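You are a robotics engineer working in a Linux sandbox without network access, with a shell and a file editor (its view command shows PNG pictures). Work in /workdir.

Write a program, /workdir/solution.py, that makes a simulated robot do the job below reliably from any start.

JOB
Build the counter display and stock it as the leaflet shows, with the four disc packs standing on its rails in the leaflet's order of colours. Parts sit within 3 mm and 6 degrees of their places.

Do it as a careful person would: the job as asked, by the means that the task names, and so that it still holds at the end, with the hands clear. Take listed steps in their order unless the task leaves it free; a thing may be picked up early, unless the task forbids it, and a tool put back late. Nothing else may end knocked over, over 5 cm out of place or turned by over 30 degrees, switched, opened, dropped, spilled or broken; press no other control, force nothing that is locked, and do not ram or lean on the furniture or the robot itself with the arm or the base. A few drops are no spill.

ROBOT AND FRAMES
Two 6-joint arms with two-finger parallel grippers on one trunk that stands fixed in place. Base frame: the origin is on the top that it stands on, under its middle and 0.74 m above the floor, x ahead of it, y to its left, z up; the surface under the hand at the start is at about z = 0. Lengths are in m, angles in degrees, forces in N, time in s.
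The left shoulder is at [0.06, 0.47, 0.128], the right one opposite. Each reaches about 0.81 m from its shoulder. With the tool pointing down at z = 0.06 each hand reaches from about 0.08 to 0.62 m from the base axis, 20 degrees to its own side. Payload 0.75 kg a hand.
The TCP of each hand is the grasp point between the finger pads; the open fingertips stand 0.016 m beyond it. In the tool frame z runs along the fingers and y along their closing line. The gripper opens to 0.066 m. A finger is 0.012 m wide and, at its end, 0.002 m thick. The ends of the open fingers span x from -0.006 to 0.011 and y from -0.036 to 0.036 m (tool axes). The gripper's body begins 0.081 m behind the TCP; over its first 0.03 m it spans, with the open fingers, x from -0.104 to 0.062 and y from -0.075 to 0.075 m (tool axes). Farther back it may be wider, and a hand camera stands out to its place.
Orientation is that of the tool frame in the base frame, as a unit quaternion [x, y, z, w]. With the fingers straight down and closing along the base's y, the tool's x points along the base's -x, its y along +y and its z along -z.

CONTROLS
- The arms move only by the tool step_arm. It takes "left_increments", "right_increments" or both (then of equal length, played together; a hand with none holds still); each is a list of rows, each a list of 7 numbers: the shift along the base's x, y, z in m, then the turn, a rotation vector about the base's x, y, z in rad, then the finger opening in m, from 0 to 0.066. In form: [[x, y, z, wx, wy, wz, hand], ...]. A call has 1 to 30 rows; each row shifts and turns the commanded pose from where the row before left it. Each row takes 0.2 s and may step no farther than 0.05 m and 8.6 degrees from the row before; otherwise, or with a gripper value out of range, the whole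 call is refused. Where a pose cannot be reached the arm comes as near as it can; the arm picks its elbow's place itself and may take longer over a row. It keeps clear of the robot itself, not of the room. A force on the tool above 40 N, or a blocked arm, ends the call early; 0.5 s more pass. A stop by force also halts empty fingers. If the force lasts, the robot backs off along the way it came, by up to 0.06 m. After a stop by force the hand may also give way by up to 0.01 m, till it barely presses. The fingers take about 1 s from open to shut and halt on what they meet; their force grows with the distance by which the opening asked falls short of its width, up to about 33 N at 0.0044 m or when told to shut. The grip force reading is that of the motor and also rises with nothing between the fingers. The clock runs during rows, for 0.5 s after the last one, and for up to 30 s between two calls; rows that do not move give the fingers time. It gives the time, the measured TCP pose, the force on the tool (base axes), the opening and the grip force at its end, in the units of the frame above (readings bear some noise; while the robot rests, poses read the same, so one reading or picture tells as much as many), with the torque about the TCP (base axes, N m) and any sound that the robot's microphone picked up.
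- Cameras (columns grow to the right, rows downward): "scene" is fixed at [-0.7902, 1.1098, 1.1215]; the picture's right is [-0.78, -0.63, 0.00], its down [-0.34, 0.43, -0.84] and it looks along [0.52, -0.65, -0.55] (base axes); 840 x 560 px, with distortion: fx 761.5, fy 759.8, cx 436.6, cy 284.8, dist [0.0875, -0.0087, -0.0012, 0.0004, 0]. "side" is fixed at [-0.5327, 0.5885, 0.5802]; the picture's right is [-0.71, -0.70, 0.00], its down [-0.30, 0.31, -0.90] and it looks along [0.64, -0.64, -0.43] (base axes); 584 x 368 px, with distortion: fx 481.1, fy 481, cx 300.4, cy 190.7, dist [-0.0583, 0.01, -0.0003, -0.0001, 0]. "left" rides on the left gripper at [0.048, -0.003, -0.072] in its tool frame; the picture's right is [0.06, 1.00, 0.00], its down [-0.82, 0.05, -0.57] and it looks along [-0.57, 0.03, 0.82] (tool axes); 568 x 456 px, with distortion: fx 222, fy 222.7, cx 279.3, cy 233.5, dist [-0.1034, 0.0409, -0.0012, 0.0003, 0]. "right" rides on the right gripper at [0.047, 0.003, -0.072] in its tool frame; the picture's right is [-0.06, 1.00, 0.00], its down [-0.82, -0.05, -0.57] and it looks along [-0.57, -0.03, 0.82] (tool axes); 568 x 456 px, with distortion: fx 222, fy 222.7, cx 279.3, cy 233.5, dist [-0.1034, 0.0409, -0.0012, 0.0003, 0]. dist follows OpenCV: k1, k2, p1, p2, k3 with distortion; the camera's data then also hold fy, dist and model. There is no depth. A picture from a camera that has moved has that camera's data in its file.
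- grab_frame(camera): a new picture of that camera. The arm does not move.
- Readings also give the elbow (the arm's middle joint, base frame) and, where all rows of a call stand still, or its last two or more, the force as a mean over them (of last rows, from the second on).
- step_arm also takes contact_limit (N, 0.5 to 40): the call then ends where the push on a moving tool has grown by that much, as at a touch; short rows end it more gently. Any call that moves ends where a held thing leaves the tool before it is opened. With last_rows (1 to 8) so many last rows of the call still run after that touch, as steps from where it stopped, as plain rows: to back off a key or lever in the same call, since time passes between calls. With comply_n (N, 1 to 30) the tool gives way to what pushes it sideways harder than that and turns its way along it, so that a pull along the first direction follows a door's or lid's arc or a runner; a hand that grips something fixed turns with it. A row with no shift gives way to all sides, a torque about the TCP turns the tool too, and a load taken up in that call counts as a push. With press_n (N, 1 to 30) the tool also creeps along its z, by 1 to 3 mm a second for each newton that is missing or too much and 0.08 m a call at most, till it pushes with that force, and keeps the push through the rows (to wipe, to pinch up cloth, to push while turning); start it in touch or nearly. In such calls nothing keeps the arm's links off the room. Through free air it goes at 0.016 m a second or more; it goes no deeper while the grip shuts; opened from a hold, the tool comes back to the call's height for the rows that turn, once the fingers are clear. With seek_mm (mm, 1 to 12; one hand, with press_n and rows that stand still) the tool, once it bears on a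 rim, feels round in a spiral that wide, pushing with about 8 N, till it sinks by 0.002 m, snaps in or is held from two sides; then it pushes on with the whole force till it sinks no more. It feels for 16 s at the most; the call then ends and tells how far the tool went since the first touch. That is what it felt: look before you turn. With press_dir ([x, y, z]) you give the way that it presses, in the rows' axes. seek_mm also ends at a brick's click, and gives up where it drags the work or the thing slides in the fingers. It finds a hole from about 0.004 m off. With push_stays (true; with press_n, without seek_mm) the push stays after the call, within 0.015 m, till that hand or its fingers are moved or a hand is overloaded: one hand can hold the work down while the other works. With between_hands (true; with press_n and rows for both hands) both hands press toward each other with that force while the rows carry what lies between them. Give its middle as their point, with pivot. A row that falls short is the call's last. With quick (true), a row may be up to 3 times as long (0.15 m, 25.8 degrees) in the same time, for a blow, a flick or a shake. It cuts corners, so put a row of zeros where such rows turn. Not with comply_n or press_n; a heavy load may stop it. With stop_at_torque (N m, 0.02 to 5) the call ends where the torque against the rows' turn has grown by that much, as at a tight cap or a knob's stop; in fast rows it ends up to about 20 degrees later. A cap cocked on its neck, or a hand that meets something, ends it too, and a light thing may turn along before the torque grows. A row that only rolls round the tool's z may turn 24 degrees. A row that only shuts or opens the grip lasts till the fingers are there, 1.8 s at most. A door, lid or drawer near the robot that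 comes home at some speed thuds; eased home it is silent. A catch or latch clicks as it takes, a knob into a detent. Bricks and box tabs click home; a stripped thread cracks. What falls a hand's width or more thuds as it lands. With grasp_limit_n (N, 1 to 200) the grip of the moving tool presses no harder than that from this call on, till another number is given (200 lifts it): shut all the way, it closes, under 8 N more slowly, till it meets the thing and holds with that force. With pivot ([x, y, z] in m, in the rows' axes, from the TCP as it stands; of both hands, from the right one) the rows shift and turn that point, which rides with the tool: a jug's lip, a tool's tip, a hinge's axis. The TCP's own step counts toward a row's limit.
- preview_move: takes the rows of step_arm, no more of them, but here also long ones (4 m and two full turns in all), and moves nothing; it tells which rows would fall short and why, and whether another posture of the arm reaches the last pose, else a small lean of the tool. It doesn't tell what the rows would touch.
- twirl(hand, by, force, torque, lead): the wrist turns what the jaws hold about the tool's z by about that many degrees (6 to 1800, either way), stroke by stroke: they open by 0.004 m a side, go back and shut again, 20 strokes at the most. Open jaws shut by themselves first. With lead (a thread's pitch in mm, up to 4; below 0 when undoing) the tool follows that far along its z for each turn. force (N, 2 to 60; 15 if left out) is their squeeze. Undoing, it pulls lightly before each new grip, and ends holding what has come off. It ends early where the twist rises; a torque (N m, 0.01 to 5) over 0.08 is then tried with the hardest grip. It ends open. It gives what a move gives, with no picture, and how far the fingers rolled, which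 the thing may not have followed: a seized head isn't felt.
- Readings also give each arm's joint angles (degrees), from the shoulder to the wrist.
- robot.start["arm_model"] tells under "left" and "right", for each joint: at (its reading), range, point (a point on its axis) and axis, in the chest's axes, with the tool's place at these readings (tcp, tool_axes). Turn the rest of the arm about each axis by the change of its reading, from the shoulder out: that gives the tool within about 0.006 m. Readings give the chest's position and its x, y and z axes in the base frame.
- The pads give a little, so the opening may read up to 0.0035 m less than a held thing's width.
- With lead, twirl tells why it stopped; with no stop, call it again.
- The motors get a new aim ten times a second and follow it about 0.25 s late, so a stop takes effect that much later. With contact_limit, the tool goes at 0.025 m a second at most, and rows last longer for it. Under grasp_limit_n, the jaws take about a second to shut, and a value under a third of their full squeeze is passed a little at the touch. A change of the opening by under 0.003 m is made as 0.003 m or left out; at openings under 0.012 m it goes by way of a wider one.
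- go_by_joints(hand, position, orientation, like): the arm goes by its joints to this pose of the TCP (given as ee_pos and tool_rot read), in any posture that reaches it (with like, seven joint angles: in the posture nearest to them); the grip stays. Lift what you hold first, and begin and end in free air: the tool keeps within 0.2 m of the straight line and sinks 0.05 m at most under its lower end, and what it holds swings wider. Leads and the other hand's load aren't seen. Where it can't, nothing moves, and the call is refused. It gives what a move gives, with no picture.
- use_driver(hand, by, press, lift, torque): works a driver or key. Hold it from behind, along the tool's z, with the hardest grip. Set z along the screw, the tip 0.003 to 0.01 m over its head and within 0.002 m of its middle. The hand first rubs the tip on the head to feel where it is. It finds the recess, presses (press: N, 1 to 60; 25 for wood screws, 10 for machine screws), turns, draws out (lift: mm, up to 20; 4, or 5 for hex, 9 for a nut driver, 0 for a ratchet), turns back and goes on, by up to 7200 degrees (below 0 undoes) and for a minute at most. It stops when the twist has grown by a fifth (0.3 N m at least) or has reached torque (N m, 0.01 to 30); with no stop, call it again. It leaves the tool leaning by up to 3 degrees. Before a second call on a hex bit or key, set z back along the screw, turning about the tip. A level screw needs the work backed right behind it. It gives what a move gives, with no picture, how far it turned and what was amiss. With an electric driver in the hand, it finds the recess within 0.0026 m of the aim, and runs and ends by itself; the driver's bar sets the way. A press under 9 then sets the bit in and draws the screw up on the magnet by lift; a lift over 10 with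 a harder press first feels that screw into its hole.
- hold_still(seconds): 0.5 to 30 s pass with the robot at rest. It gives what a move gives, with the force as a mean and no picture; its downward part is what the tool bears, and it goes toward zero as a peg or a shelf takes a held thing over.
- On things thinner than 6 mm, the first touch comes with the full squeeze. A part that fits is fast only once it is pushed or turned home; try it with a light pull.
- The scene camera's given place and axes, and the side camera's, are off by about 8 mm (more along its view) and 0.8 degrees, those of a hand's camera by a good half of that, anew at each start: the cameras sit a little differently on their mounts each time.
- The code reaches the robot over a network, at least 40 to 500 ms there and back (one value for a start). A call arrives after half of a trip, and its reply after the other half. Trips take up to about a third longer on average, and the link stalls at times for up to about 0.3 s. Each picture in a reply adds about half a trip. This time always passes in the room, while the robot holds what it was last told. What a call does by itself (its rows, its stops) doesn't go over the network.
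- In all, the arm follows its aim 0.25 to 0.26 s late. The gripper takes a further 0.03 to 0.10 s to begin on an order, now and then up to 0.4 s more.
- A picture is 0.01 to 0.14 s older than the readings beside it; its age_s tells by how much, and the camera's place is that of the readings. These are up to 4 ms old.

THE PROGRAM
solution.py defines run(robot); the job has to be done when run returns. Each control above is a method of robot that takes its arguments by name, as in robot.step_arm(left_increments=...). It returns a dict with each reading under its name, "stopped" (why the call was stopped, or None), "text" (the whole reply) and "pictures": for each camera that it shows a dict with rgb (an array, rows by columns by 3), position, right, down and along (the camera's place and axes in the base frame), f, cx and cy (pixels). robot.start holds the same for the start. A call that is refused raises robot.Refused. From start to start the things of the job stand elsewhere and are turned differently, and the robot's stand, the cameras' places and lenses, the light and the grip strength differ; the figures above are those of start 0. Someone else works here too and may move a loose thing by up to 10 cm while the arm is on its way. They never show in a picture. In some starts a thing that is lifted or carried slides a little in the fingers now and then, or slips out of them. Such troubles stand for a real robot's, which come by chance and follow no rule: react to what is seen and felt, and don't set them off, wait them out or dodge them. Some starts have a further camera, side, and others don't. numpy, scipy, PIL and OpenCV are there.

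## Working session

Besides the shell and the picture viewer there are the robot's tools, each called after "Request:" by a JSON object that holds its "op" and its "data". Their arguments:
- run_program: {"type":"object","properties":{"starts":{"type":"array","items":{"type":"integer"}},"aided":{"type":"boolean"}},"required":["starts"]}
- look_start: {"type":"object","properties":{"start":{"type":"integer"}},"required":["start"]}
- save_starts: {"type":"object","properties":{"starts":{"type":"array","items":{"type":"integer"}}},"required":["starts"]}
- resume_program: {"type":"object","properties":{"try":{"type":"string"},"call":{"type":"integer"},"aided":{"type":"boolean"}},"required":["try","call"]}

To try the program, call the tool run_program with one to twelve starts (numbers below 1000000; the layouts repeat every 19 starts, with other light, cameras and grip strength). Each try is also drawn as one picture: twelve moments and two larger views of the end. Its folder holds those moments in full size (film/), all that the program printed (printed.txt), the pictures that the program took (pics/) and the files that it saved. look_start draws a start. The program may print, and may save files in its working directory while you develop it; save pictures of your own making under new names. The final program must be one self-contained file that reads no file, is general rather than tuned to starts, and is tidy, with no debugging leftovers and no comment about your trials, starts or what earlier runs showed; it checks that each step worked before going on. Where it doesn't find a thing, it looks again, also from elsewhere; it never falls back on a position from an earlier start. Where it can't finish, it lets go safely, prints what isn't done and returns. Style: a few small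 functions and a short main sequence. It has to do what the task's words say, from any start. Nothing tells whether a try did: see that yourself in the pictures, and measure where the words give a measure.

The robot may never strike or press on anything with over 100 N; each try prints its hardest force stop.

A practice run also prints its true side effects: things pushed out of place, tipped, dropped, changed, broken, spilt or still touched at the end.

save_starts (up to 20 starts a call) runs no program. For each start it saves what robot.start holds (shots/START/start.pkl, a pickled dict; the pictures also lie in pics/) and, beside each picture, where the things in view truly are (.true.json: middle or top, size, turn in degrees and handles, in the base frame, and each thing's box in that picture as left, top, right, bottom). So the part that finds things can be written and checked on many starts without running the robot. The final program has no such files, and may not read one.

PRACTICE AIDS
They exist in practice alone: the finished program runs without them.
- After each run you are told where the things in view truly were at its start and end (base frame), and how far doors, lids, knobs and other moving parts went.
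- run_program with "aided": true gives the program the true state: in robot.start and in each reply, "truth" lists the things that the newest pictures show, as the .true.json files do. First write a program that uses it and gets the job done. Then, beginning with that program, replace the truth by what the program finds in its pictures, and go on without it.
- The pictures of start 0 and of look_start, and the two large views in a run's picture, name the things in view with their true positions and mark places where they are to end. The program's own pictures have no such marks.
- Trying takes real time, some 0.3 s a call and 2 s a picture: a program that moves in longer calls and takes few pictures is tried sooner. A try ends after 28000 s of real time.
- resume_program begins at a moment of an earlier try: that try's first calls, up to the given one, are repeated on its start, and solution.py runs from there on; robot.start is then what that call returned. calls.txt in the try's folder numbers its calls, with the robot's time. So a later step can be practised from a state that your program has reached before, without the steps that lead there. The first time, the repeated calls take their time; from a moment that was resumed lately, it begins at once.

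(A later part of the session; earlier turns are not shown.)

```bash
cd /workdir; cat > /tmp/lay.py <<'E'
import json,glob,pickle
for s in range(19):
    T={}
    d=pickle.load(open(f'shots/{s}/start.pkl','rb'))
    print('==',s,list(d['pictures']),d['left_ee_pos'],d['right_ee_pos'],d['arm_model']['left']['point'][1],d['arm_model']['right']['point'][1],d['chest position'], d['pictures']['scene']['position'], d['pictures']['scene']['f'],d['pictures']['left']['f'],d['pictures']['left']['rgb'].shape)
    seen=set()
    for f in glob.glob(f'shots/{s}/pics/*.true.json'):
        for t in json.load(open(f))['things']:
            k=(t['name'],tuple(t['centre']),tuple(t['size']),t['yaw'],t['tilt'])
            seen.add(k)
    for k in sorted(seen): print('  ',*k)
E
python3 /tmp/lay.py
```

```text
== 0 ['scene', 'right', 'left', 'side'] [0.3478, 0.0533, 0.2137] [0.3082, -0.1724, 0.2568] [0.06, 0.47, 0.0] [0.06, -0.47, 0.0] [0.0001, -0.0, 0.128] [-0.7902  1.1098  1.1215] 761.5 222.0 (456, 568, 3)
   beaded rail (0.216, -0.246, 0.019) (0.22, 0.018, 0.018) -86.0 11
   beaded rail (0.268, -0.243, 0.019) (0.22, 0.018, 0.018) -86.0 11
   disc pack (0.04, -0.27, 0.035) (0.02, 0.07, 0.07) 2.0 0
   disc pack (0.1, -0.127, 0.035) (0.02, 0.07, 0.07) -86.0 0
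   disc pack (0.269, -0.428, 0.035) (0.02, 0.07, 0.07) -85.0 0
   disc pack (0.425, -0.46, 0.035) (0.02, 0.07, 0.07) -72.0 0
   display base (0.238, 0.05, 0.011) (0.24, 0.145, 0.022) -8.0 0
   display side (0.351, 0.307, 0.069) (0.009, 0.12, 0.127) -78.0 0
   display side (0.363, 0.254, 0.069) (0.009, 0.12, 0.127) -78.0 0
   header sign (0.215, 0.281, 0.035) (0.23, 0.004, 0.06) -114.0 0
   leaflet (0.569, -0.002, 0.133) (0.42, 0.193, 0.265) -90.0 0
   pack rest (0.37, -0.245, 0.007) (0.21, 0.068, 0.013) -90.0 0
   parts rack (0.358, 0.252, 0.01) (0.15, 0.09, 0.02) -78.0 0
   price tag (0.369, 0.202, 0.025) (0.044, 0.004, 0.041) -78.0 0
   rail rest (0.241, -0.244, 0.011) (0.208, 0.09, 0.022) -86.0 0
   sign rest (0.215, 0.281, 0.008) (0.12, 0.05, 0.016) -114.0 0
== 1 ['scene', 'right', 'left', 'side'] [0.3404, 0.0918, 0.2141] [0.3684, -0.1955, 0.2155] [0.06, 0.47, 0.0] [0.06, -0.47, 0.0] [0.0, 0.0001, 0.128] [-0.6576  0.9462  1.1131] 761.5 222.0 (456, 568, 3)
   beaded rail (0.222, -0.29, 0.019) (0.22, 0.018, 0.018) -88.0 11
   beaded rail (0.274, -0.288, 0.019) (0.22, 0.018, 0.018) -88.0 11
   disc pack (0.144, -0.235, 0.035) (0.02, 0.07, 0.07) 148.0 0
   disc pack (0.374, -0.215, 0.04) (0.02, 0.07, 0.07) -87.0 1
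   disc pack (0.455, -0.377, 0.035) (0.02, 0.07, 0.07) -99.0 0
   disc pack (0.557, -0.246, 0.035) (0.02, 0.07, 0.07) 27.0 0
   display base (0.259, 0.025, 0.011) (0.24, 0.145, 0.022) -150.0 0
   display side (0.359, 0.253, 0.069) (0.009, 0.12, 0.127) -96.0 0
   display side (0.365, 0.308, 0.069) (0.009, 0.12, 0.127) -96.0 0
   header sign (0.236, 0.276, 0.035) (0.23, 0.004, 0.06) -68.0 0
   leaflet (0.548, 0.022, 0.133) (0.42, 0.193, 0.265) -88.0 0
   pack rest (0.376, -0.242, 0.007) (0.21, 0.068, 0.013) -87.0 0
   parts rack (0.354, 0.254, 0.01) (0.15, 0.09, 0.02) -96.0 0
   price tag (0.349, 0.202, 0.025) (0.044, 0.004, 0.041) -96.0 0
   rail rest (0.247, -0.289, 0.011) (0.208, 0.09, 0.022) -88.0 0
   sign rest (0.236, 0.276, 0.008) (0.12, 0.05, 0.016) -68.0 0
== 2 ['scene', 'right', 'left', 'side'] [0.3249, 0.1377, 0.2144] [0.3301, -0.1222, 0.2141] [0.06, 0.47, 0.0] [0.06, -0.47, 0.0] [0.0, 0.0001, 0.128] [-0.3312  0.5287  0.7067] 761.5 222.0 (456, 568, 3)
   beaded rail (0.146, -0.258, 0.019) (0.22, 0.018, 0.018) -72.0 11
   beaded rail (0.195, -0.243, 0.019) (0.22, 0.018, 0.018) -72.0 11
   disc pack (0.168, -0.042, 0.035) (0.02, 0.07, 0.07) 126.0 0
   disc pack (0.37, -0.154, 0.041) (0.02, 0.07, 0.07) 60.0 2
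   disc pack (0.412, 0.006, 0.035) (0.02, 0.07, 0.07) -13.0 0
   disc pack (0.501, -0.388, 0.035) (0.02, 0.07, 0.07) 21.0 0
   display base (0.308, 0.02, 0.011) (0.24, 0.145, 0.022) -90.0 0
   display side (0.367, 0.298, 0.069) (0.009, 0.12, 0.127) -112.0 0
   display side (0.388, 0.349, 0.069) (0.009, 0.12, 0.127) -112.0 0
   header sign (0.156, 0.218, 0.035) (0.23, 0.004, 0.06) -88.0 0
   leaflet (0.56, 0.058, 0.133) (0.42, 0.193, 0.265) -91.0 0
   pack rest (0.375, -0.241, 0.007) (0.21, 0.068, 0.013) -87.0 0
   parts rack (0.363, 0.3, 0.01) (0.15, 0.09, 0.02) -112.0 0
   price tag (0.343, 0.252, 0.025) (0.044, 0.004, 0.041) -112.0 0
   rail rest (0.17, -0.251, 0.011) (0.208, 0.09, 0.022) -72.0 0
   sign rest (0.156, 0.218, 0.008) (0.12, 0.05, 0.016) -88.0 0
== 3 ['scene', 'right', 'left', 'side'] [0.2832, 0.2126, 0.2862] [0.3371, -0.0981, 0.2135] [0.06, 0.47, 0.0] [0.06, -0.47, 0.0] [-0.0, -0.0, 0.1278] [-0.2181 -0.8819  1.5457] 761.5 222.0 (456, 568, 3)
   beaded rail (0.202, -0.274, 0.019) (0.22, 0.018, 0.018) -99.0 11
   beaded rail (0.253, -0.282, 0.019) (0.22, 0.018, 0.018) -99.0 11
   disc pack (0.132, -0.017, 0.035) (0.02, 0.07, 0.07) -140.0 0
   disc pack (0.265, -0.454, 0.035) (0.02, 0.07, 0.07) 14.0 0
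   disc pack (0.419, -0.071, 0.035) (0.02, 0.07, 0.07) -156.0 0
   disc pack (0.435, -0.38, 0.035) (0.02, 0.07, 0.07) -19.0 0
   display base (0.279, 0.02, 0.011) (0.24, 0.145, 0.022) -87.0 0
   display side (0.357, 0.299, 0.069) (0.009, 0.12, 0.127) -112.0 0
   display side (0.377, 0.349, 0.069) (0.009, 0.12, 0.127) -112.0 0
   header sign (0.218, 0.317, 0.035) (0.23, 0.004, 0.06) -79.0 0
   leaflet (0.566, 0.034, 0.133) (0.42, 0.193, 0.265) -87.0 0
   pack rest (0.37, -0.245, 0.007) (0.21, 0.068, 0.013) -90.0 0
   parts rack (0.352, 0.3, 0.01) (0.15, 0.09, 0.02) -112.0 0
   price tag (0.332, 0.252, 0.025) (0.044, 0.004, 0.041) -112.0 0
   rail rest (0.227, -0.278, 0.011) (0.208, 0.09, 0.022) -99.0 0
   sign rest (0.218, 0.317, 0.008) (0.12, 0.05, 0.016) -79.0 0
== 4 ['scene', 'right', 'left', 'side'] [0.2778, 0.2207, 0.3247] [0.284, -0.0405, 0.2371] [0.06, 0.47, 0.0] [0.06, -0.47, 0.0] [-0.0001, -0.0, 0.128] [-0.1496 -0.5899  0.7945] 612.4 222.0 (456, 568, 3)
   beaded rail (0.162, -0.224, 0.019) (0.22, 0.018, 0.018) -91.0 11
   beaded rail (0.214, -0.225, 0.019) (0.22, 0.018, 0.018) -91.0 11
   disc pack (0.187, 0.125, 0.035) (0.02, 0.07, 0.07) 45.0 0
   disc pack (0.214, 0.024, 0.035) (0.02, 0.07, 0.07) -24.0 0
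   disc pack (0.283, -0.432, 0.035) (0.02, 0.07, 0.07) -101.0 0
   disc pack (0.46, -0.367, 0.035) (0.02, 0.07, 0.07) 92.0 0
   display base (0.35, 0.019, 0.011) (0.24, 0.145, 0.022) -101.0 0
   display side (0.394, 0.35, 0.069) (0.009, 0.12, 0.127) -88.0 0
   display side (0.396, 0.295, 0.069) (0.009, 0.12, 0.127) -88.0 0
   header sign (0.247, 0.332, 0.035) (0.23, 0.004, 0.06) -125.0 0
   leaflet (0.559, -0.019, 0.133) (0.42, 0.193, 0.265) -89.0 0
   pack rest (0.37, -0.245, 0.007) (0.21, 0.068, 0.013) -90.0 0
   parts rack (0.391, 0.294, 0.01) (0.15, 0.09, 0.02) -88.0 0
   price tag (0.393, 0.243, 0.025) (0.044, 0.004, 0.041) -88.0 0
   rail rest (0.187, -0.225, 0.011) (0.208, 0.09, 0.022) -91.0 0
   sign rest (0.247, 0.332, 0.008) (0.12, 0.05, 0.016) -125.0 0
== 5 ['scene', 'right', 'left', 'side'] [0.3237, 0.1409, 0.2149] [0.3014, -0.1841, 0.2607] [0.06, 0.47, 0.0] [0.06, -0.47, 0.0] [-0.0, 0.0001, 0.128] [-0.2407  0.8755  1.4823] 761.5 222.0 (456, 568, 3)
   beaded rail (0.194, -0.277, 0.019) (0.22, 0.018, 0.018) -108.0 11
   beaded rail (0.243, -0.293, 0.019) (0.22, 0.018, 0.018) -108.0 11
   disc pack (0.36, 0.054, 0.035) (0.02, 0.07, 0.07) -44.0 0
   disc pack (0.394, -0.061, 0.035) (0.02, 0.07, 0.07) -28.0 0
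   disc pack (0.41, -0.405, 0.035) (0.02, 0.07, 0.07) 141.0 0
   disc pack (0.485, -0.327, 0.035) (0.02, 0.07, 0.07) 146.0 0
   display base (0.236, -0.027, 0.011) (0.24, 0.145, 0.022) -92.0 0
   display side (0.409, 0.286, 0.069) (0.009, 0.12, 0.127) -80.0 0
   display side (0.418, 0.232, 0.069) (0.009, 0.12, 0.127) -80.0 0
   header sign (0.256, 0.268, 0.035) (0.23, 0.004, 0.06) -79.0 0
   leaflet (0.619, -0.03, 0.133) (0.42, 0.193, 0.265) -90.0 0
   pack rest (0.394, -0.276, 0.007) (0.21, 0.068, 0.013) -85.0 0
   parts rack (0.414, 0.231, 0.01) (0.15, 0.09, 0.02) -80.0 0
   price tag (0.422, 0.18, 0.025) (0.044, 0.004, 0.041) -80.0 0
   rail rest (0.218, -0.285, 0.011) (0.208, 0.09, 0.022) -108.0 0
   sign rest (0.256, 0.268, 0.008) (0.12, 0.05, 0.016) -79.0 0
== 6 ['scene', 'right', 'left', 'side'] [0.338, 0.1007, 0.2512] [0.3637, -0.2038, 0.2156] [0.06, 0.47, 0.0] [0.06, -0.47, 0.0] [-0.0001, 0.0001, 0.1281] [-0.5944 -1.1788  1.1557] 761.5 222.0 (456, 568, 3)
   beaded rail (0.279, -0.35, 0.019) (0.22, 0.018, 0.018) -80.0 11
   beaded rail (0.33, -0.341, 0.019) (0.22, 0.018, 0.018) -80.0 11
   disc pack (0.117, -0.284, 0.035) (0.02, 0.07, 0.07) -57.0 0
   disc pack (0.221, -0.147, 0.035) (0.02, 0.07, 0.07) 15.0 0
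   disc pack (0.412, -0.518, 0.035) (0.02, 0.07, 0.07) -6.0 0
   disc pack (0.539, -0.376, 0.035) (0.02, 0.07, 0.07) -21.0 0
   display base (0.411, -0.016, 0.011) (0.24, 0.145, 0.022) 98.0 0
   display side (0.396, 0.262, 0.069) (0.009, 0.12, 0.127) -85.0 0
   display side (0.401, 0.207, 0.069) (0.009, 0.12, 0.127) -85.0 0
   header sign (0.262, 0.244, 0.035) (0.23, 0.004, 0.06) -97.0 0
   leaflet (0.621, -0.005, 0.133) (0.42, 0.193, 0.265) -88.0 0
   pack rest (0.42, -0.295, 0.007) (0.21, 0.068, 0.013) -90.0 0
   parts rack (0.396, 0.207, 0.01) (0.15, 0.09, 0.02) -85.0 0
   price tag (0.401, 0.155, 0.025) (0.044, 0.004, 0.041) -85.0 0
   rail rest (0.304, -0.346, 0.011) (0.208, 0.09, 0.022) -80.0 0
   sign rest (0.262, 0.244, 0.008) (0.12, 0.05, 0.016) -97.0 0
== 7 ['scene', 'right', 'left', 'side'] [0.3231, 0.1439, 0.25] [0.3192, -0.1507, 0.2469] [0.06, 0.47, 0.0] [0.06, -0.47, 0.0] [-0.0001, 0.0, 0.1281] [-0.7285  1.3619  1.5677] 761.5 222.0 (456, 568, 3)
   beaded rail (0.226, -0.29, 0.019) (0.22, 0.018, 0.018) -95.0 11
   beaded rail (0.278, -0.294, 0.019) (0.22, 0.018, 0.018) -95.0 11
   disc pack (0.111, -0.076, 0.035) (0.02, 0.07, 0.07) 24.0 0
   disc pack (0.421, -0.047, 0.035) (0.02, 0.07, 0.07) -2.0 0
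   disc pack (0.449, -0.369, 0.035) (0.02, 0.07, 0.07) -87.0 0
   disc pack (0.462, -0.296, 0.035) (0.02, 0.07, 0.07) 0.0 0
   display base (0.288, 0.023, 0.011) (0.24, 0.145, 0.022) -79.0 0
   display side (0.369, 0.267, 0.069) (0.009, 0.12, 0.127) -103.0 0
   display side (0.381, 0.321, 0.069) (0.009, 0.12, 0.127) -103.0 0
   header sign (0.213, 0.33, 0.035) (0.23, 0.004, 0.06) -77.0 0
   leaflet (0.569, -0.001, 0.133) (0.42, 0.193, 0.265) -92.0 0
   pack rest (0.37, -0.245, 0.007) (0.21, 0.068, 0.013) -90.0 0
   parts rack (0.364, 0.268, 0.01) (0.15, 0.09, 0.02) -103.0 0
   price tag (0.353, 0.218, 0.025) (0.044, 0.004, 0.041) -103.0 0
   rail rest (0.252, -0.292, 0.011) (0.208, 0.09, 0.022) -95.0 0
   sign rest (0.213, 0.33, 0.008) (0.12, 0.05, 0.016) -77.0 0
== 8 ['scene', 'right', 'left', 'side'] [0.3346, 0.111, 0.2137] [0.3564, -0.2178, 0.2152] [0.06, 0.47, 0.0] [0.06, -0.47, 0.0] [0.0001, -0.0, 0.1279] [-0.3224  0.4222  0.7569] 728.5 222.0 (456, 568, 3)
   beaded rail (0.195, -0.259, 0.019) (0.22, 0.018, 0.018) -78.0 11
   beaded rail (0.246, -0.248, 0.019) (0.22, 0.018, 0.018) -78.0 11
   disc pack (0.125, -0.018, 0.035) (0.02, 0.07, 0.07) 108.0 0
   disc pack (0.195, -0.027, 0.035) (0.02, 0.07, 0.07) -173.0 0
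   disc pack (0.25, -0.429, 0.035) (0.02, 0.07, 0.07) -37.0 0
   disc pack (0.446, -0.363, 0.035) (0.02, 0.07, 0.07) 31.0 0
   display base (0.3, 0.028, 0.011) (0.24, 0.145, 0.022) -89.0 0
   display side (0.356, 0.321, 0.069) (0.009, 0.12, 0.127) -86.0 0
   display side (0.359, 0.266, 0.069) (0.009, 0.12, 0.127) -86.0 0
   header sign (0.098, 0.186, 0.035) (0.23, 0.004, 0.06) -126.0 0
   leaflet (0.567, 0.07, 0.133) (0.42, 0.193, 0.265) -88.0 0
   pack rest (0.37, -0.245, 0.007) (0.21, 0.068, 0.013) -90.0 0
   parts rack (0.354, 0.266, 0.01) (0.15, 0.09, 0.02) -86.0 0
   price tag (0.358, 0.214, 0.025) (0.044, 0.004, 0.041) -86.0 0
   rail rest (0.22, -0.254, 0.011) (0.208, 0.09, 0.022) -78.0 0
   sign rest (0.098, 0.186, 0.008) (0.12, 0.05, 0.016) -126.0 0
== 9 ['scene', 'right', 'left', 'side'] [0.3273, 0.1319, 0.2144] [0.3617, -0.2079, 0.2159] [0.06, 0.47, 0.0] [0.06, -0.47, 0.0] [0.0001, -0.0001, 0.1278] [-0.3961  0.8725  0.8666] 761.5 222.0 (456, 568, 3)
   beaded rail (0.264, -0.301, 0.019) (0.22, 0.018, 0.018) -85.0 11
   beaded rail (0.316, -0.297, 0.019) (0.22, 0.018, 0.018) -85.0 11
   disc pack (0.145, -0.229, 0.035) (0.02, 0.07, 0.07) 8.0 0
   disc pack (0.43, -0.065, 0.035) (0.02, 0.07, 0.07) -136.0 0
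   disc pack (0.53, -0.378, 0.035) (0.02, 0.07, 0.07) -73.0 0
   disc pack (0.536, -0.453, 0.035) (0.02, 0.07, 0.07) -123.0 0
   display base (0.219, -0.027, 0.011) (0.24, 0.145, 0.022) -146.0 0
   display side (0.417, 0.304, 0.069) (0.009, 0.12, 0.127) -86.0 0
   display side (0.421, 0.249, 0.069) (0.009, 0.12, 0.127) -86.0 0
   header sign (0.291, 0.272, 0.035) (0.23, 0.004, 0.06) -66.0 0
   leaflet (0.617, 0.02, 0.133) (0.42, 0.193, 0.265) -88.0 0
   pack rest (0.42, -0.295, 0.007) (0.21, 0.068, 0.013) -90.0 0
   parts rack (0.416, 0.249, 0.01) (0.15, 0.09, 0.02) -86.0 0
   price tag (0.42, 0.197, 0.025) (0.044, 0.004, 0.041) -86.0 0
   rail rest (0.289, -0.299, 0.011) (0.208, 0.09, 0.022) -85.0 0
   sign rest (0.291, 0.272, 0.008) (0.12, 0.05, 0.016) -66.0 0
== 10 ['scene', 'right', 'left', 'side'] [0.3276, 0.1314, 0.2137] [0.3221, -0.1439, 0.2669] [0.06, 0.47, 0.0] [0.06, -0.47, 0.0] [0.0001, 0.0, 0.1281] [ 0.3961 -0.7235  0.5797] 576.5 222.0 (456, 568, 3)
   beaded rail (0.223, -0.243, 0.019) (0.22, 0.018, 0.018) -95.0 11
   beaded rail (0.275, -0.247, 0.019) (0.22, 0.018, 0.018) -95.0 11
   disc pack (0.089, -0.141, 0.035) (0.02, 0.07, 0.07) -40.0 0
   disc pack (0.142, 0.012, 0.035) (0.02, 0.07, 0.07) 74.0 0
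   disc pack (0.434, -0.179, 0.035) (0.02, 0.07, 0.07) -17.0 0
   disc pack (0.514, -0.241, 0.035) (0.02, 0.07, 0.07) -98.0 0
   display base (0.327, 0.02, 0.011) (0.24, 0.145, 0.022) -98.0 0
   display side (0.374, 0.297, 0.069) (0.009, 0.12, 0.127) -110.0 0
   display side (0.392, 0.348, 0.069) (0.009, 0.12, 0.127) -110.0 0
   header sign (0.191, 0.203, 0.035) (0.23, 0.004, 0.06) -84.0 0
   leaflet (0.569, 0.02, 0.133) (0.42, 0.193, 0.265) -90.0 0
   pack rest (0.37, -0.245, 0.007) (0.21, 0.068, 0.013) -90.0 0
   parts rack (0.369, 0.298, 0.01) (0.15, 0.09, 0.02) -110.0 0
   price tag (0.351, 0.25, 0.025) (0.044, 0.004, 0.041) -110.0 0
   rail rest (0.248, -0.245, 0.011) (0.208, 0.09, 0.022) -95.0 0
   sign rest (0.191, 0.203, 0.008) (0.12, 0.05, 0.016) -84.0 0
== 11 ['scene', 'right', 'left', 'side'] [0.3179, 0.1548, 0.2735] [0.3133, -0.1631, 0.2154] [0.06, 0.47, 0.0] [0.06, -0.47, 0.0] [-0.0001, -0.0, 0.1282] [-0.29    0.6117  0.6557] 731.0 222.0 (456, 568, 3)
   beaded rail (0.215, -0.245, 0.019) (0.22, 0.018, 0.018) -90.0 11
   beaded rail (0.267, -0.245, 0.019) (0.22, 0.018, 0.018) -90.0 11
   disc pack (0.114, -0.158, 0.035) (0.02, 0.07, 0.07) 86.0 0
   disc pack (0.318, -0.31, 0.035) (0.02, 0.07, 0.07) 14.0 2
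   disc pack (0.467, -0.441, 0.035) (0.02, 0.07, 0.07) 178.0 0
   disc pack (0.487, -0.271, 0.035) (0.02, 0.07, 0.07) 151.0 0
   display base (0.245, 0.012, 0.011) (0.24, 0.145, 0.022) 157.0 0
   display side (0.34, 0.317, 0.069) (0.009, 0.12, 0.127) -59.0 0
   display side (0.368, 0.27, 0.069) (0.009, 0.12, 0.127) -59.0 0
   header sign (0.211, 0.316, 0.035) (0.23, 0.004, 0.06) -99.0 0
   leaflet (0.556, 0.002, 0.133) (0.42, 0.193, 0.265) -91.0 0
   pack rest (0.37, -0.245, 0.007) (0.21, 0.068, 0.013) -90.0 0
   parts rack (0.364, 0.267, 0.01) (0.15, 0.09, 0.02) -59.0 0
   price tag (0.39, 0.222, 0.025) (0.044, 0.004, 0.041) -59.0 0
   rail rest (0.24, -0.245, 0.011) (0.208, 0.09, 0.022) -90.0 0
   sign rest (0.211, 0.316, 0.008) (0.12, 0.05, 0.016) -99.0 0
== 12 ['scene', 'right', 'left', 'side'] [0.3241, 0.1415, 0.256] [0.3193, -0.1496, 0.2154] [0.06, 0.47, 0.0] [0.06, -0.47, 0.0] [-0.0, -0.0002, 0.128] [0.3721 0.7027 0.7514] 662.3 222.0 (456, 568, 3)
   beaded rail (0.191, -0.204, 0.019) (0.22, 0.018, 0.018) -119.0 11
   beaded rail (0.236, -0.229, 0.019) (0.22, 0.018, 0.018) -119.0 11
   disc pack (0.383, -0.41, 0.035) (0.02, 0.07, 0.07) -115.0 0
   disc pack (0.417, -0.17, 0.04) (0.02, 0.07, 0.07) -86.0 1
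   disc pack (0.499, -0.412, 0.035) (0.02, 0.07, 0.07) -74.0 0
   disc pack (0.504, -0.262, 0.035) (0.02, 0.07, 0.07) 174.0 0
   display base (0.252, 0.024, 0.011) (0.24, 0.145, 0.022) -3.0 0
   display side (0.408, 0.219, 0.069) (0.009, 0.12, 0.127) -93.0 0
   display side (0.411, 0.274, 0.069) (0.009, 0.12, 0.127) -93.0 0
   header sign (0.209, 0.25, 0.035) (0.23, 0.004, 0.06) -99.0 0
   leaflet (0.592, 0.02, 0.133) (0.42, 0.193, 0.265) -93.0 0
   pack rest (0.42, -0.198, 0.007) (0.21, 0.068, 0.013) -86.0 0
   parts rack (0.403, 0.219, 0.01) (0.15, 0.09, 0.02) -93.0 0
   price tag (0.4, 0.168, 0.025) (0.044, 0.004, 0.041) -93.0 0
   rail rest (0.212, -0.216, 0.011) (0.208, 0.09, 0.022) -119.0 0
   sign rest (0.209, 0.25, 0.008) (0.12, 0.05, 0.016) -99.0 0
== 13 ['scene', 'right', 'left', 'side'] [0.3409, 0.0921, 0.2439] [0.3234, -0.1405, 0.2525] [0.06, 0.47, 0.0] [0.06, -0.47, 0.0] [0.0, -0.0001, 0.1281] [-0.9818 -1.3532  1.2151] 761.5 222.0 (456, 568, 3)
   beaded rail (0.253, -0.327, 0.019) (0.22, 0.018, 0.018) -88.0 11
   beaded rail (0.305, -0.325, 0.019) (0.22, 0.018, 0.018) -88.0 11
   disc pack (0.077, -0.088, 0.035) (0.02, 0.07, 0.07) -174.0 0
   disc pack (0.235, -0.131, 0.035) (0.02, 0.07, 0.07) 171.0 0
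   disc pack (0.493, -0.06, 0.035) (0.02, 0.07, 0.07) -171.0 0
   disc pack (0.527, -0.295, 0.035) (0.02, 0.07, 0.07) 35.0 0
   display base (0.363, -0.025, 0.011) (0.24, 0.145, 0.022) -91.0 0
   display side (0.415, 0.197, 0.069) (0.009, 0.12, 0.127) -94.0 0
   display side (0.419, 0.252, 0.069) (0.009, 0.12, 0.127) -94.0 0
   header sign (0.181, 0.131, 0.035) (0.23, 0.004, 0.06) -63.0 0
   leaflet (0.624, -0.014, 0.133) (0.42, 0.193, 0.265) -91.0 0
   pack rest (0.42, -0.295, 0.007) (0.21, 0.068, 0.013) -90.0 0
   parts rack (0.41, 0.198, 0.01) (0.15, 0.09, 0.02) -94.0 0
   price tag (0.406, 0.146, 0.025) (0.044, 0.004, 0.041) -94.0 0
   rail rest (0.279, -0.326, 0.011) (0.208, 0.09, 0.022) -88.0 0
   sign rest (0.181, 0.131, 0.008) (0.12, 0.05, 0.016) -63.0 0
== 14 ['scene', 'right', 'left', 'side'] [0.3475, 0.0592, 0.2138] [0.3083, -0.1716, 0.2486] [0.06, 0.47, 0.0] [0.06, -0.47, 0.0] [-0.0, -0.0001, 0.1282] [-0.6346 -1.2057  1.0491] 761.5 222.0 (456, 568, 3)
   beaded rail (0.208, -0.22, 0.019) (0.22, 0.018, 0.018) -86.0 11
   beaded rail (0.26, -0.216, 0.019) (0.22, 0.018, 0.018) -86.0 11
   disc pack (0.347, -0.475, 0.035) (0.02, 0.07, 0.07) 36.0 0
   disc pack (0.361, -0.238, 0.035) (0.02, 0.07, 0.07) 175.0 52
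   disc pack (0.536, -0.304, 0.035) (0.02, 0.07, 0.07) -158.0 0
   disc pack (0.556, -0.454, 0.035) (0.02, 0.07, 0.07) -125.0 0
   display base (0.338, 0.004, 0.011) (0.24, 0.145, 0.022) -11.0 0
   display side (0.385, 0.205, 0.069) (0.009, 0.12, 0.127) -97.0 0
   display side (0.392, 0.26, 0.069) (0.009, 0.12, 0.127) -97.0 0
   header sign (0.23, 0.239, 0.035) (0.23, 0.004, 0.06) -84.0 0
   leaflet (0.605, 0.019, 0.133) (0.42, 0.193, 0.265) -85.0 0
   pack rest (0.413, -0.26, 0.007) (0.21, 0.068, 0.013) -92.0 0
   parts rack (0.38, 0.206, 0.01) (0.15, 0.09, 0.02) -97.0 0
   price tag (0.374, 0.154, 0.025) (0.044, 0.004, 0.041) -97.0 0
   rail rest (0.233, -0.218, 0.011) (0.208, 0.09, 0.022) -86.0 0
   sign rest (0.23, 0.239, 0.008) (0.12, 0.05, 0.016) -84.0 0
== 15 ['scene', 'right', 'left', 'side'] [0.3265, 0.1339, 0.2137] [0.3206, -0.1463, 0.2143] [0.06, 0.47, 0.0] [0.06, -0.47, 0.0] [0.0001, 0.0, 0.128] [0.2604 1.0457 0.8134] 761.5 222.0 (456, 568, 3)
   beaded rail (0.257, -0.25, 0.019) (0.22, 0.018, 0.018) -99.0 11
   beaded rail (0.308, -0.258, 0.019) (0.22, 0.018, 0.018) -99.0 11
   disc pack (0.155, -0.125, 0.035) (0.02, 0.07, 0.07) -28.0 0
   disc pack (0.236, -0.034, 0.035) (0.02, 0.07, 0.07) 140.0 0
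   disc pack (0.536, -0.43, 0.035) (0.02, 0.07, 0.07) -70.0 0
   disc pack (0.556, -0.159, 0.035) (0.02, 0.07, 0.07) 170.0 0
   display base (0.375, 0.032, 0.011) (0.24, 0.145, 0.022) -92.0 0
   display side (0.397, 0.261, 0.069) (0.009, 0.12, 0.127) -101.0 0
   display side (0.408, 0.315, 0.069) (0.009, 0.12, 0.127) -101.0 0
   header sign (0.205, 0.207, 0.035) (0.23, 0.004, 0.06) -65.0 0
   leaflet (0.606, 0.114, 0.133) (0.42, 0.193, 0.265) -93.0 0
   pack rest (0.42, -0.245, 0.007) (0.21, 0.068, 0.013) -90.0 0
   parts rack (0.392, 0.262, 0.01) (0.15, 0.09, 0.02) -101.0 0
   price tag (0.382, 0.211, 0.025) (0.044, 0.004, 0.041) -101.0 0
   rail rest (0.282, -0.254, 0.011) (0.208, 0.09, 0.022) -99.0 0
   sign rest (0.205, 0.207, 0.008) (0.12, 0.05, 0.016) -65.0 0
== 16 ['scene', 'right', 'left', 'side'] [0.3456, 0.0695, 0.2129] [0.3137, -0.1625, 0.2712] [0.06, 0.47, 0.0] [0.06, -0.47, 0.0] [-0.0001, 0.0001, 0.128] [-0.251  -0.5568  0.7884] 761.5 222.0 (456, 568, 3)
   beaded rail (0.268, -0.31, 0.019) (0.22, 0.018, 0.018) -95.0 11
   beaded rail (0.32, -0.314, 0.019) (0.22, 0.018, 0.018) -95.0 11
   disc pack (0.163, -0.033, 0.035) (0.02, 0.07, 0.07) 164.0 0
   disc pack (0.468, -0.089, 0.035) (0.02, 0.07, 0.07) 26.0 0
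   disc pack (0.488, -0.29, 0.035) (0.02, 0.07, 0.07) 5.0 0
   disc pack (0.574, -0.36, 0.035) (0.02, 0.07, 0.07) 65.0 0
   display base (0.347, -0.043, 0.011) (0.24, 0.145, 0.022) -88.0 0
   display side (0.41, 0.273, 0.069) (0.009, 0.12, 0.127) -85.0 0
   display side (0.414, 0.218, 0.069) (0.009, 0.12, 0.127) -85.0 0
   header sign (0.291, 0.262, 0.035) (0.23, 0.004, 0.06) -107.0 0
   leaflet (0.619, -0.03, 0.133) (0.42, 0.193, 0.265) -90.0 0
   pack rest (0.42, -0.295, 0.007) (0.21, 0.068, 0.013) -90.0 0
   parts rack (0.409, 0.218, 0.01) (0.15, 0.09, 0.02) -85.0 0
   price tag (0.414, 0.166, 0.025) (0.044, 0.004, 0.041) -85.0 0
   rail rest (0.293, -0.312, 0.011) (0.208, 0.09, 0.022) -95.0 0
   sign rest (0.291, 0.262, 0.008) (0.12, 0.05, 0.016) -107.0 0
== 17 ['scene', 'right', 'left', 'side'] [0.2853, 0.0428, 0.257] [0.3022, -0.1839, 0.2772] [0.06, 0.47, 0.0] [0.06, -0.47, 0.0] [-0.0, 0.0001, 0.1279] [ 0.3834 -0.7677  0.7113] 591.2 222.0 (456, 568, 3)
   beaded rail (0.275, -0.307, 0.019) (0.22, 0.018, 0.018) -82.0 11
   beaded rail (0.326, -0.3, 0.019) (0.22, 0.018, 0.018) -82.0 11
   disc pack (0.055, -0.268, 0.035) (0.02, 0.07, 0.07) 13.0 0
   disc pack (0.098, -0.133, 0.035) (0.02, 0.07, 0.07) -136.0 0
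   disc pack (0.438, -0.127, 0.035) (0.02, 0.07, 0.07) 170.0 0
   disc pack (0.537, -0.365, 0.035) (0.02, 0.07, 0.07) 157.0 0
   display base (0.308, -0.034, 0.011) (0.24, 0.145, 0.022) -94.0 0
   display side (0.401, 0.262, 0.069) (0.009, 0.12, 0.127) -72.0 0
   display side (0.418, 0.21, 0.069) (0.009, 0.12, 0.127) -72.0 0
   header sign (0.189, 0.226, 0.035) (0.23, 0.004, 0.06) -58.0 0
   leaflet (0.598, 0.007, 0.133) (0.42, 0.193, 0.265) -90.0 0
   pack rest (0.42, -0.295, 0.007) (0.21, 0.068, 0.013) -90.0 0
   parts rack (0.413, 0.208, 0.01) (0.15, 0.09, 0.02) -72.0 0
   price tag (0.43, 0.159, 0.025) (0.044, 0.004, 0.041) -72.0 0
   rail rest (0.3, -0.303, 0.011) (0.208, 0.09, 0.022) -82.0 0
   sign rest (0.189, 0.226, 0.008) (0.12, 0.05, 0.016) -58.0 0
== 18 ['scene', 'right', 'left', 'side'] [0.3452, 0.0704, 0.235] [0.3424, -0.2393, 0.25] [0.06, 0.47, 0.0] [0.06, -0.47, 0.0] [0.0001, 0.0001, 0.1279] [-0.4875  0.641   0.9519] 761.5 222.0 (456, 568, 3)
   beaded rail (0.23, -0.335, 0.019) (0.22, 0.018, 0.018) -89.0 11
   beaded rail (0.282, -0.334, 0.019) (0.22, 0.018, 0.018) -89.0 11
   disc pack (0.346, 0.035, 0.035) (0.02, 0.07, 0.07) 50.0 0
   disc pack (0.39, -0.071, 0.035) (0.02, 0.07, 0.07) -88.0 0
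   disc pack (0.417, -0.486, 0.035) (0.02, 0.07, 0.07) 137.0 0
   disc pack (0.531, -0.409, 0.035) (0.02, 0.07, 0.07) -49.0 0
   display base (0.198, -0.03, 0.011) (0.24, 0.145, 0.022) 101.0 0
   display side (0.39, 0.228, 0.069) (0.009, 0.12, 0.127) -83.0 0
   display side (0.397, 0.174, 0.069) (0.009, 0.12, 0.127) -83.0 0
   header sign (0.263, 0.251, 0.035) (0.23, 0.004, 0.06) -85.0 0
   leaflet (0.622, -0.037, 0.133) (0.42, 0.193, 0.265) -91.0 0
   pack rest (0.42, -0.295, 0.007) (0.21, 0.068, 0.013) -90.0 0
   parts rack (0.392, 0.173, 0.01) (0.15, 0.09, 0.02) -83.0 0
   price tag (0.398, 0.122, 0.025) (0.044, 0.004, 0.041) -83.0 0
   rail rest (0.255, -0.334, 0.011) (0.208, 0.09, 0.022) -89.0 0
   sign rest (0.263, 0.251, 0.008) (0.12, 0.05, 0.016) -85.0 0
```

```bash
cd /workdir; mkdir -p v; cat > /tmp/up.py <<'E'
import sys,cv2
src,dst=sys.argv[1:3]
x0,y0,x1,y1=map(int,sys.argv[3:7]); s=float(sys.argv[7])
im=cv2.imread(src)[y0:y1,x0:x1]
im=cv2.resize(im,None,fx=s,fy=s,interpolation=cv2.INTER_CUBIC)
if len(sys.argv)>8: im=cv2.rotate(im,cv2.ROTATE_180)
cv2.imwrite(dst,im)
E
python3 - <<'E'
import cv2,numpy as np
ims=[cv2.imread(f'shots/{s}/pics/000_scene.png') for s in (2,4,10,12)]
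print([i.shape for i in ims])
cv2.imwrite('v/a.png',np.vstack([np.hstack(ims[:2]),np.hstack(ims[2:])]))
E
python3 /tmp/up.py shots/0/pics/000_left.png v/b.png 0 0 568 456 2.5 r
```

```text
[(560, 840, 3), (560, 840, 3), (560, 840, 3), (560, 840, 3)]
```

View /workdir/v/a.png

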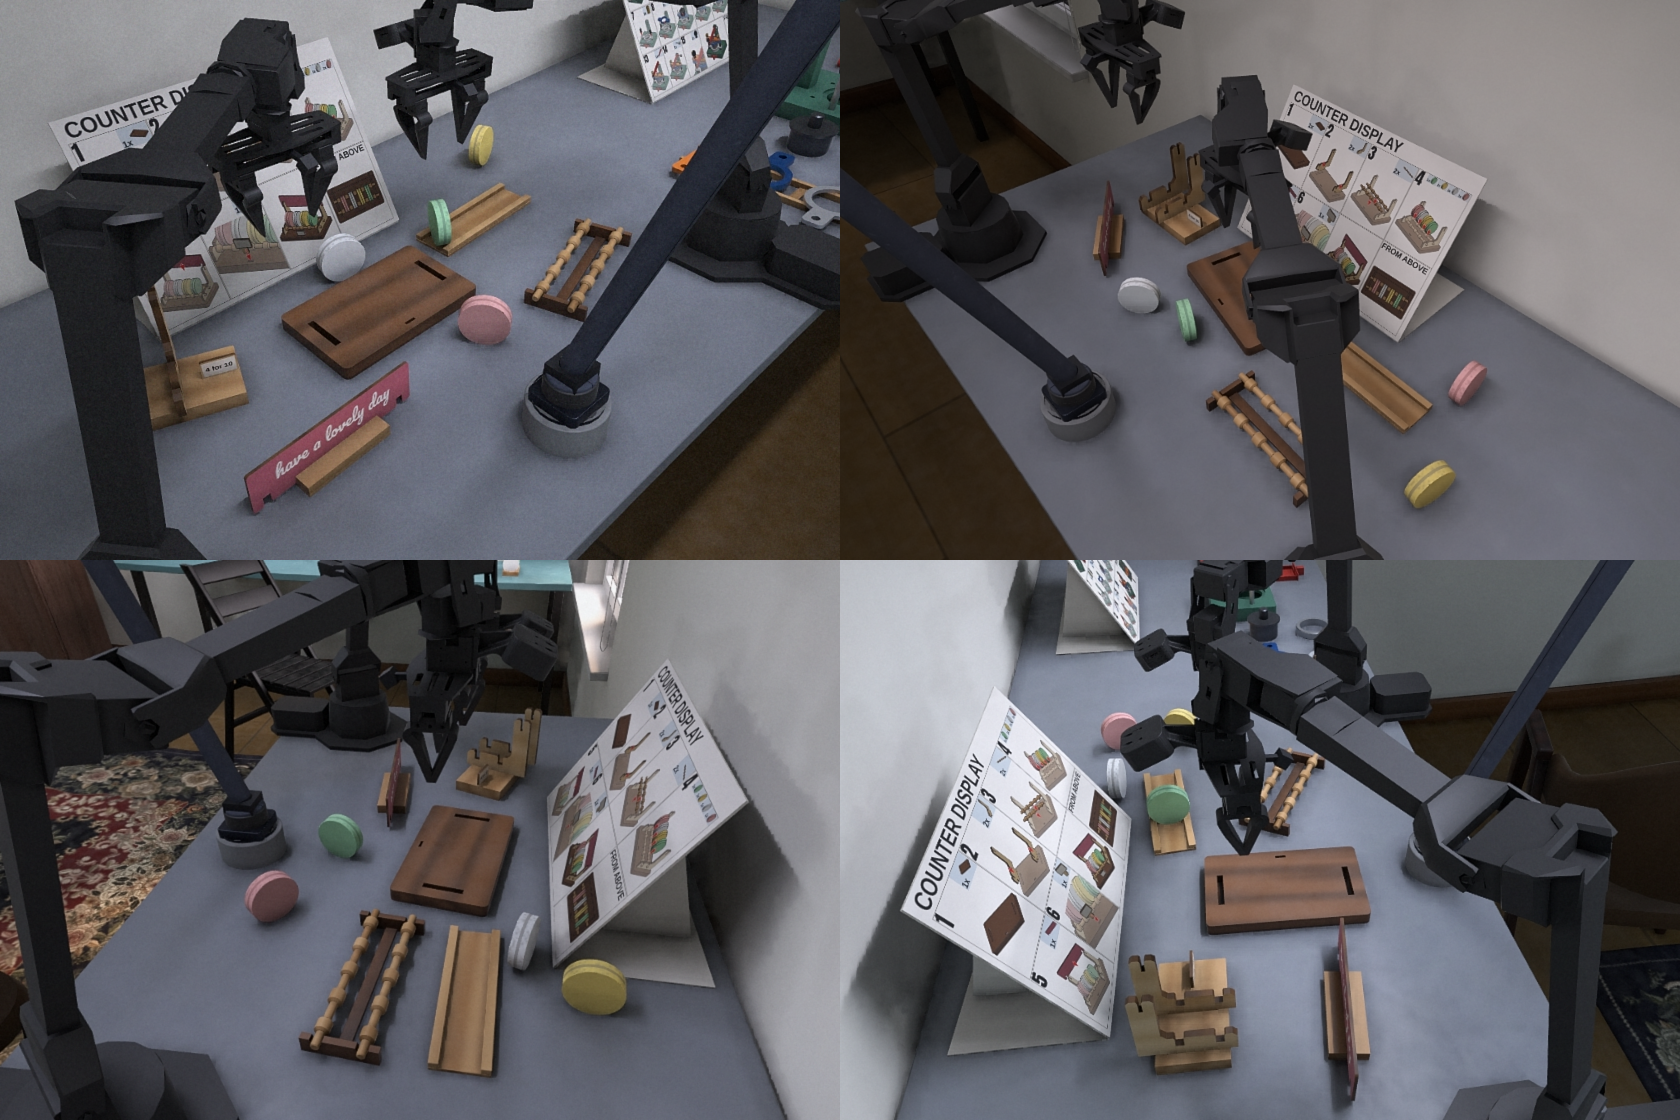

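View /workdir/v/b.png

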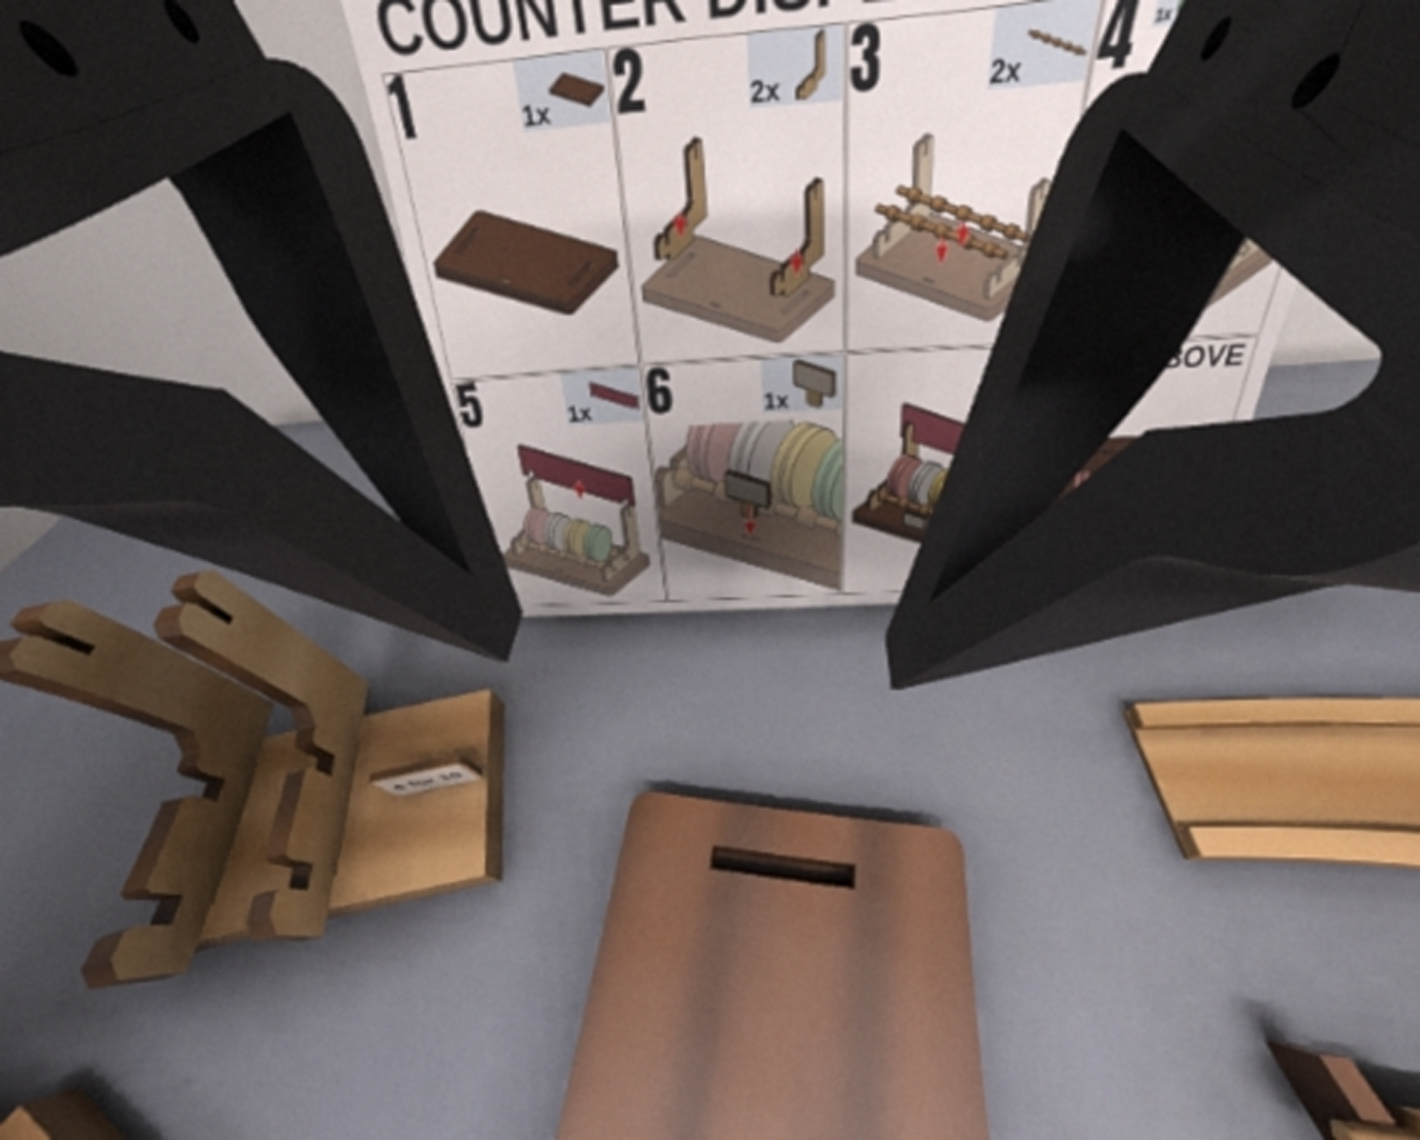

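Request:
{"op": "look_start", "data": {"start": 6}}

```text
clock: 0.0
left_ee_pos: [0.338, 0.1007, 0.2512]
left_tool_rot: [0.004, 1.0, 0.009, -0.007]
left_force: [0.0, -0.9, -0.3]
left_moment: [0.01, 0.02, 0.01]
left_opening: 0.066
left_grip_force: 0.1
left_joint angles: [53.0, 23.8, 0.0, 52.2, 0.1, 105.3, 52.5]
left_elbow: [0.1661, 0.33, 0.3781]
right_ee_pos: [0.3637, -0.2038, 0.2156]
right_tool_rot: [-0.003, 1.0, -0.006, -0.008]
right_force: [-0.8, -1.0, 0.4]
right_moment: [-0.01, -0.01, 0.0]
right_opening: 0.066
right_grip_force: 0.1
right_joint angles: [41.2, 9.5, 0.0, 80.3, 0.1, 91.4, 40.9]
right_elbow: [0.1411, -0.3989, 0.4141]
chest position: [-0.0001, 0.0001, 0.1281]
chest axes: [[1.0, -0.0002, 0.0], [0.0002, 1.0, 0.0], [0.0, 0.0, 1.0]]
pictures: runs/002_start6/pics/000_scene.png, runs/002_start6/pics/000_right.png, runs/002_start6/pics/000_left.png, runs/002_start6/pics/000_side.png
```

```bash
cd /workdir; cat > solution.py <<'E'
import time, numpy as np, os, sys
def run(robot):
    print(os.getcwd(), os.cpu_count(), sys.version, dir(robot))
    t=time.time()
    r=robot.step_arm(left_increments=[[0,0,0.01,0,0,0,0.066]]*5)
    print(time.time()-t, r['text'], list(r.keys()), list(r['pictures']))
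    t=time.time()
    r=robot.grab_frame(camera='left')
    print(time.time()-t, r['text'], list(r.keys()), list(r['pictures']))
    t=time.time()
    r=robot.hold_still(seconds=0.5)
    print(time.time()-t, r['text'], list(r.keys()), list(r['pictures']))
    t=time.time()
    r=robot.preview_move(left_increments=[[0.1,-0.3,0.01,0,0,0,0.066]])
    print(time.time()-t, r['text'], list(r.keys()), list(r['pictures']))
    for k in range(8):
        t=time.time()
        r=robot.step_arm(left_increments=[[0.001,0,0,0,0,0,0.066]])
        print(round(time.time()-t,2), r['clock'], r['left_ee_pos'], r['left_tool_rot'], r['left_force'], r['left_joint angles'])
    for k in range(8):
        r=robot.step_arm(left_increments=[[-0.001,0,0,0,0,0,0.066]])
        print(r['clock'], r['left_ee_pos'], r['left_tool_rot'], r['left_force'], r['left_joint angles'])
    for k in range(8):
        r=robot.step_arm(left_increments=[[0,0.001,0,0,0,0,0.066]])
        print(r['clock'], r['left_ee_pos'], r['left_tool_rot'], r['left_force'], r['left_joint angles'])
    for k in range(8):
        r=robot.step_arm(left_increments=[[0,0,-0.001,0,0,0,0.066]])
        print(r['clock'], r['left_ee_pos'], r['left_tool_rot'], r['left_force'], r['left_joint angles'])
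    t=time.time()
    r=robot.step_arm(left_increments=[[0,0,0.002,0,0,0,0.066]]*30)
    print(time.time()-t, r['clock'], r['left_ee_pos'], r['left_tool_rot'], r['left_force'], r['left_joint angles'])
    t=time.time(); a=np.random.rand(1000,1000); np.linalg.inv(a); print(time.time()-t)
E
```

```text
(no output)
```

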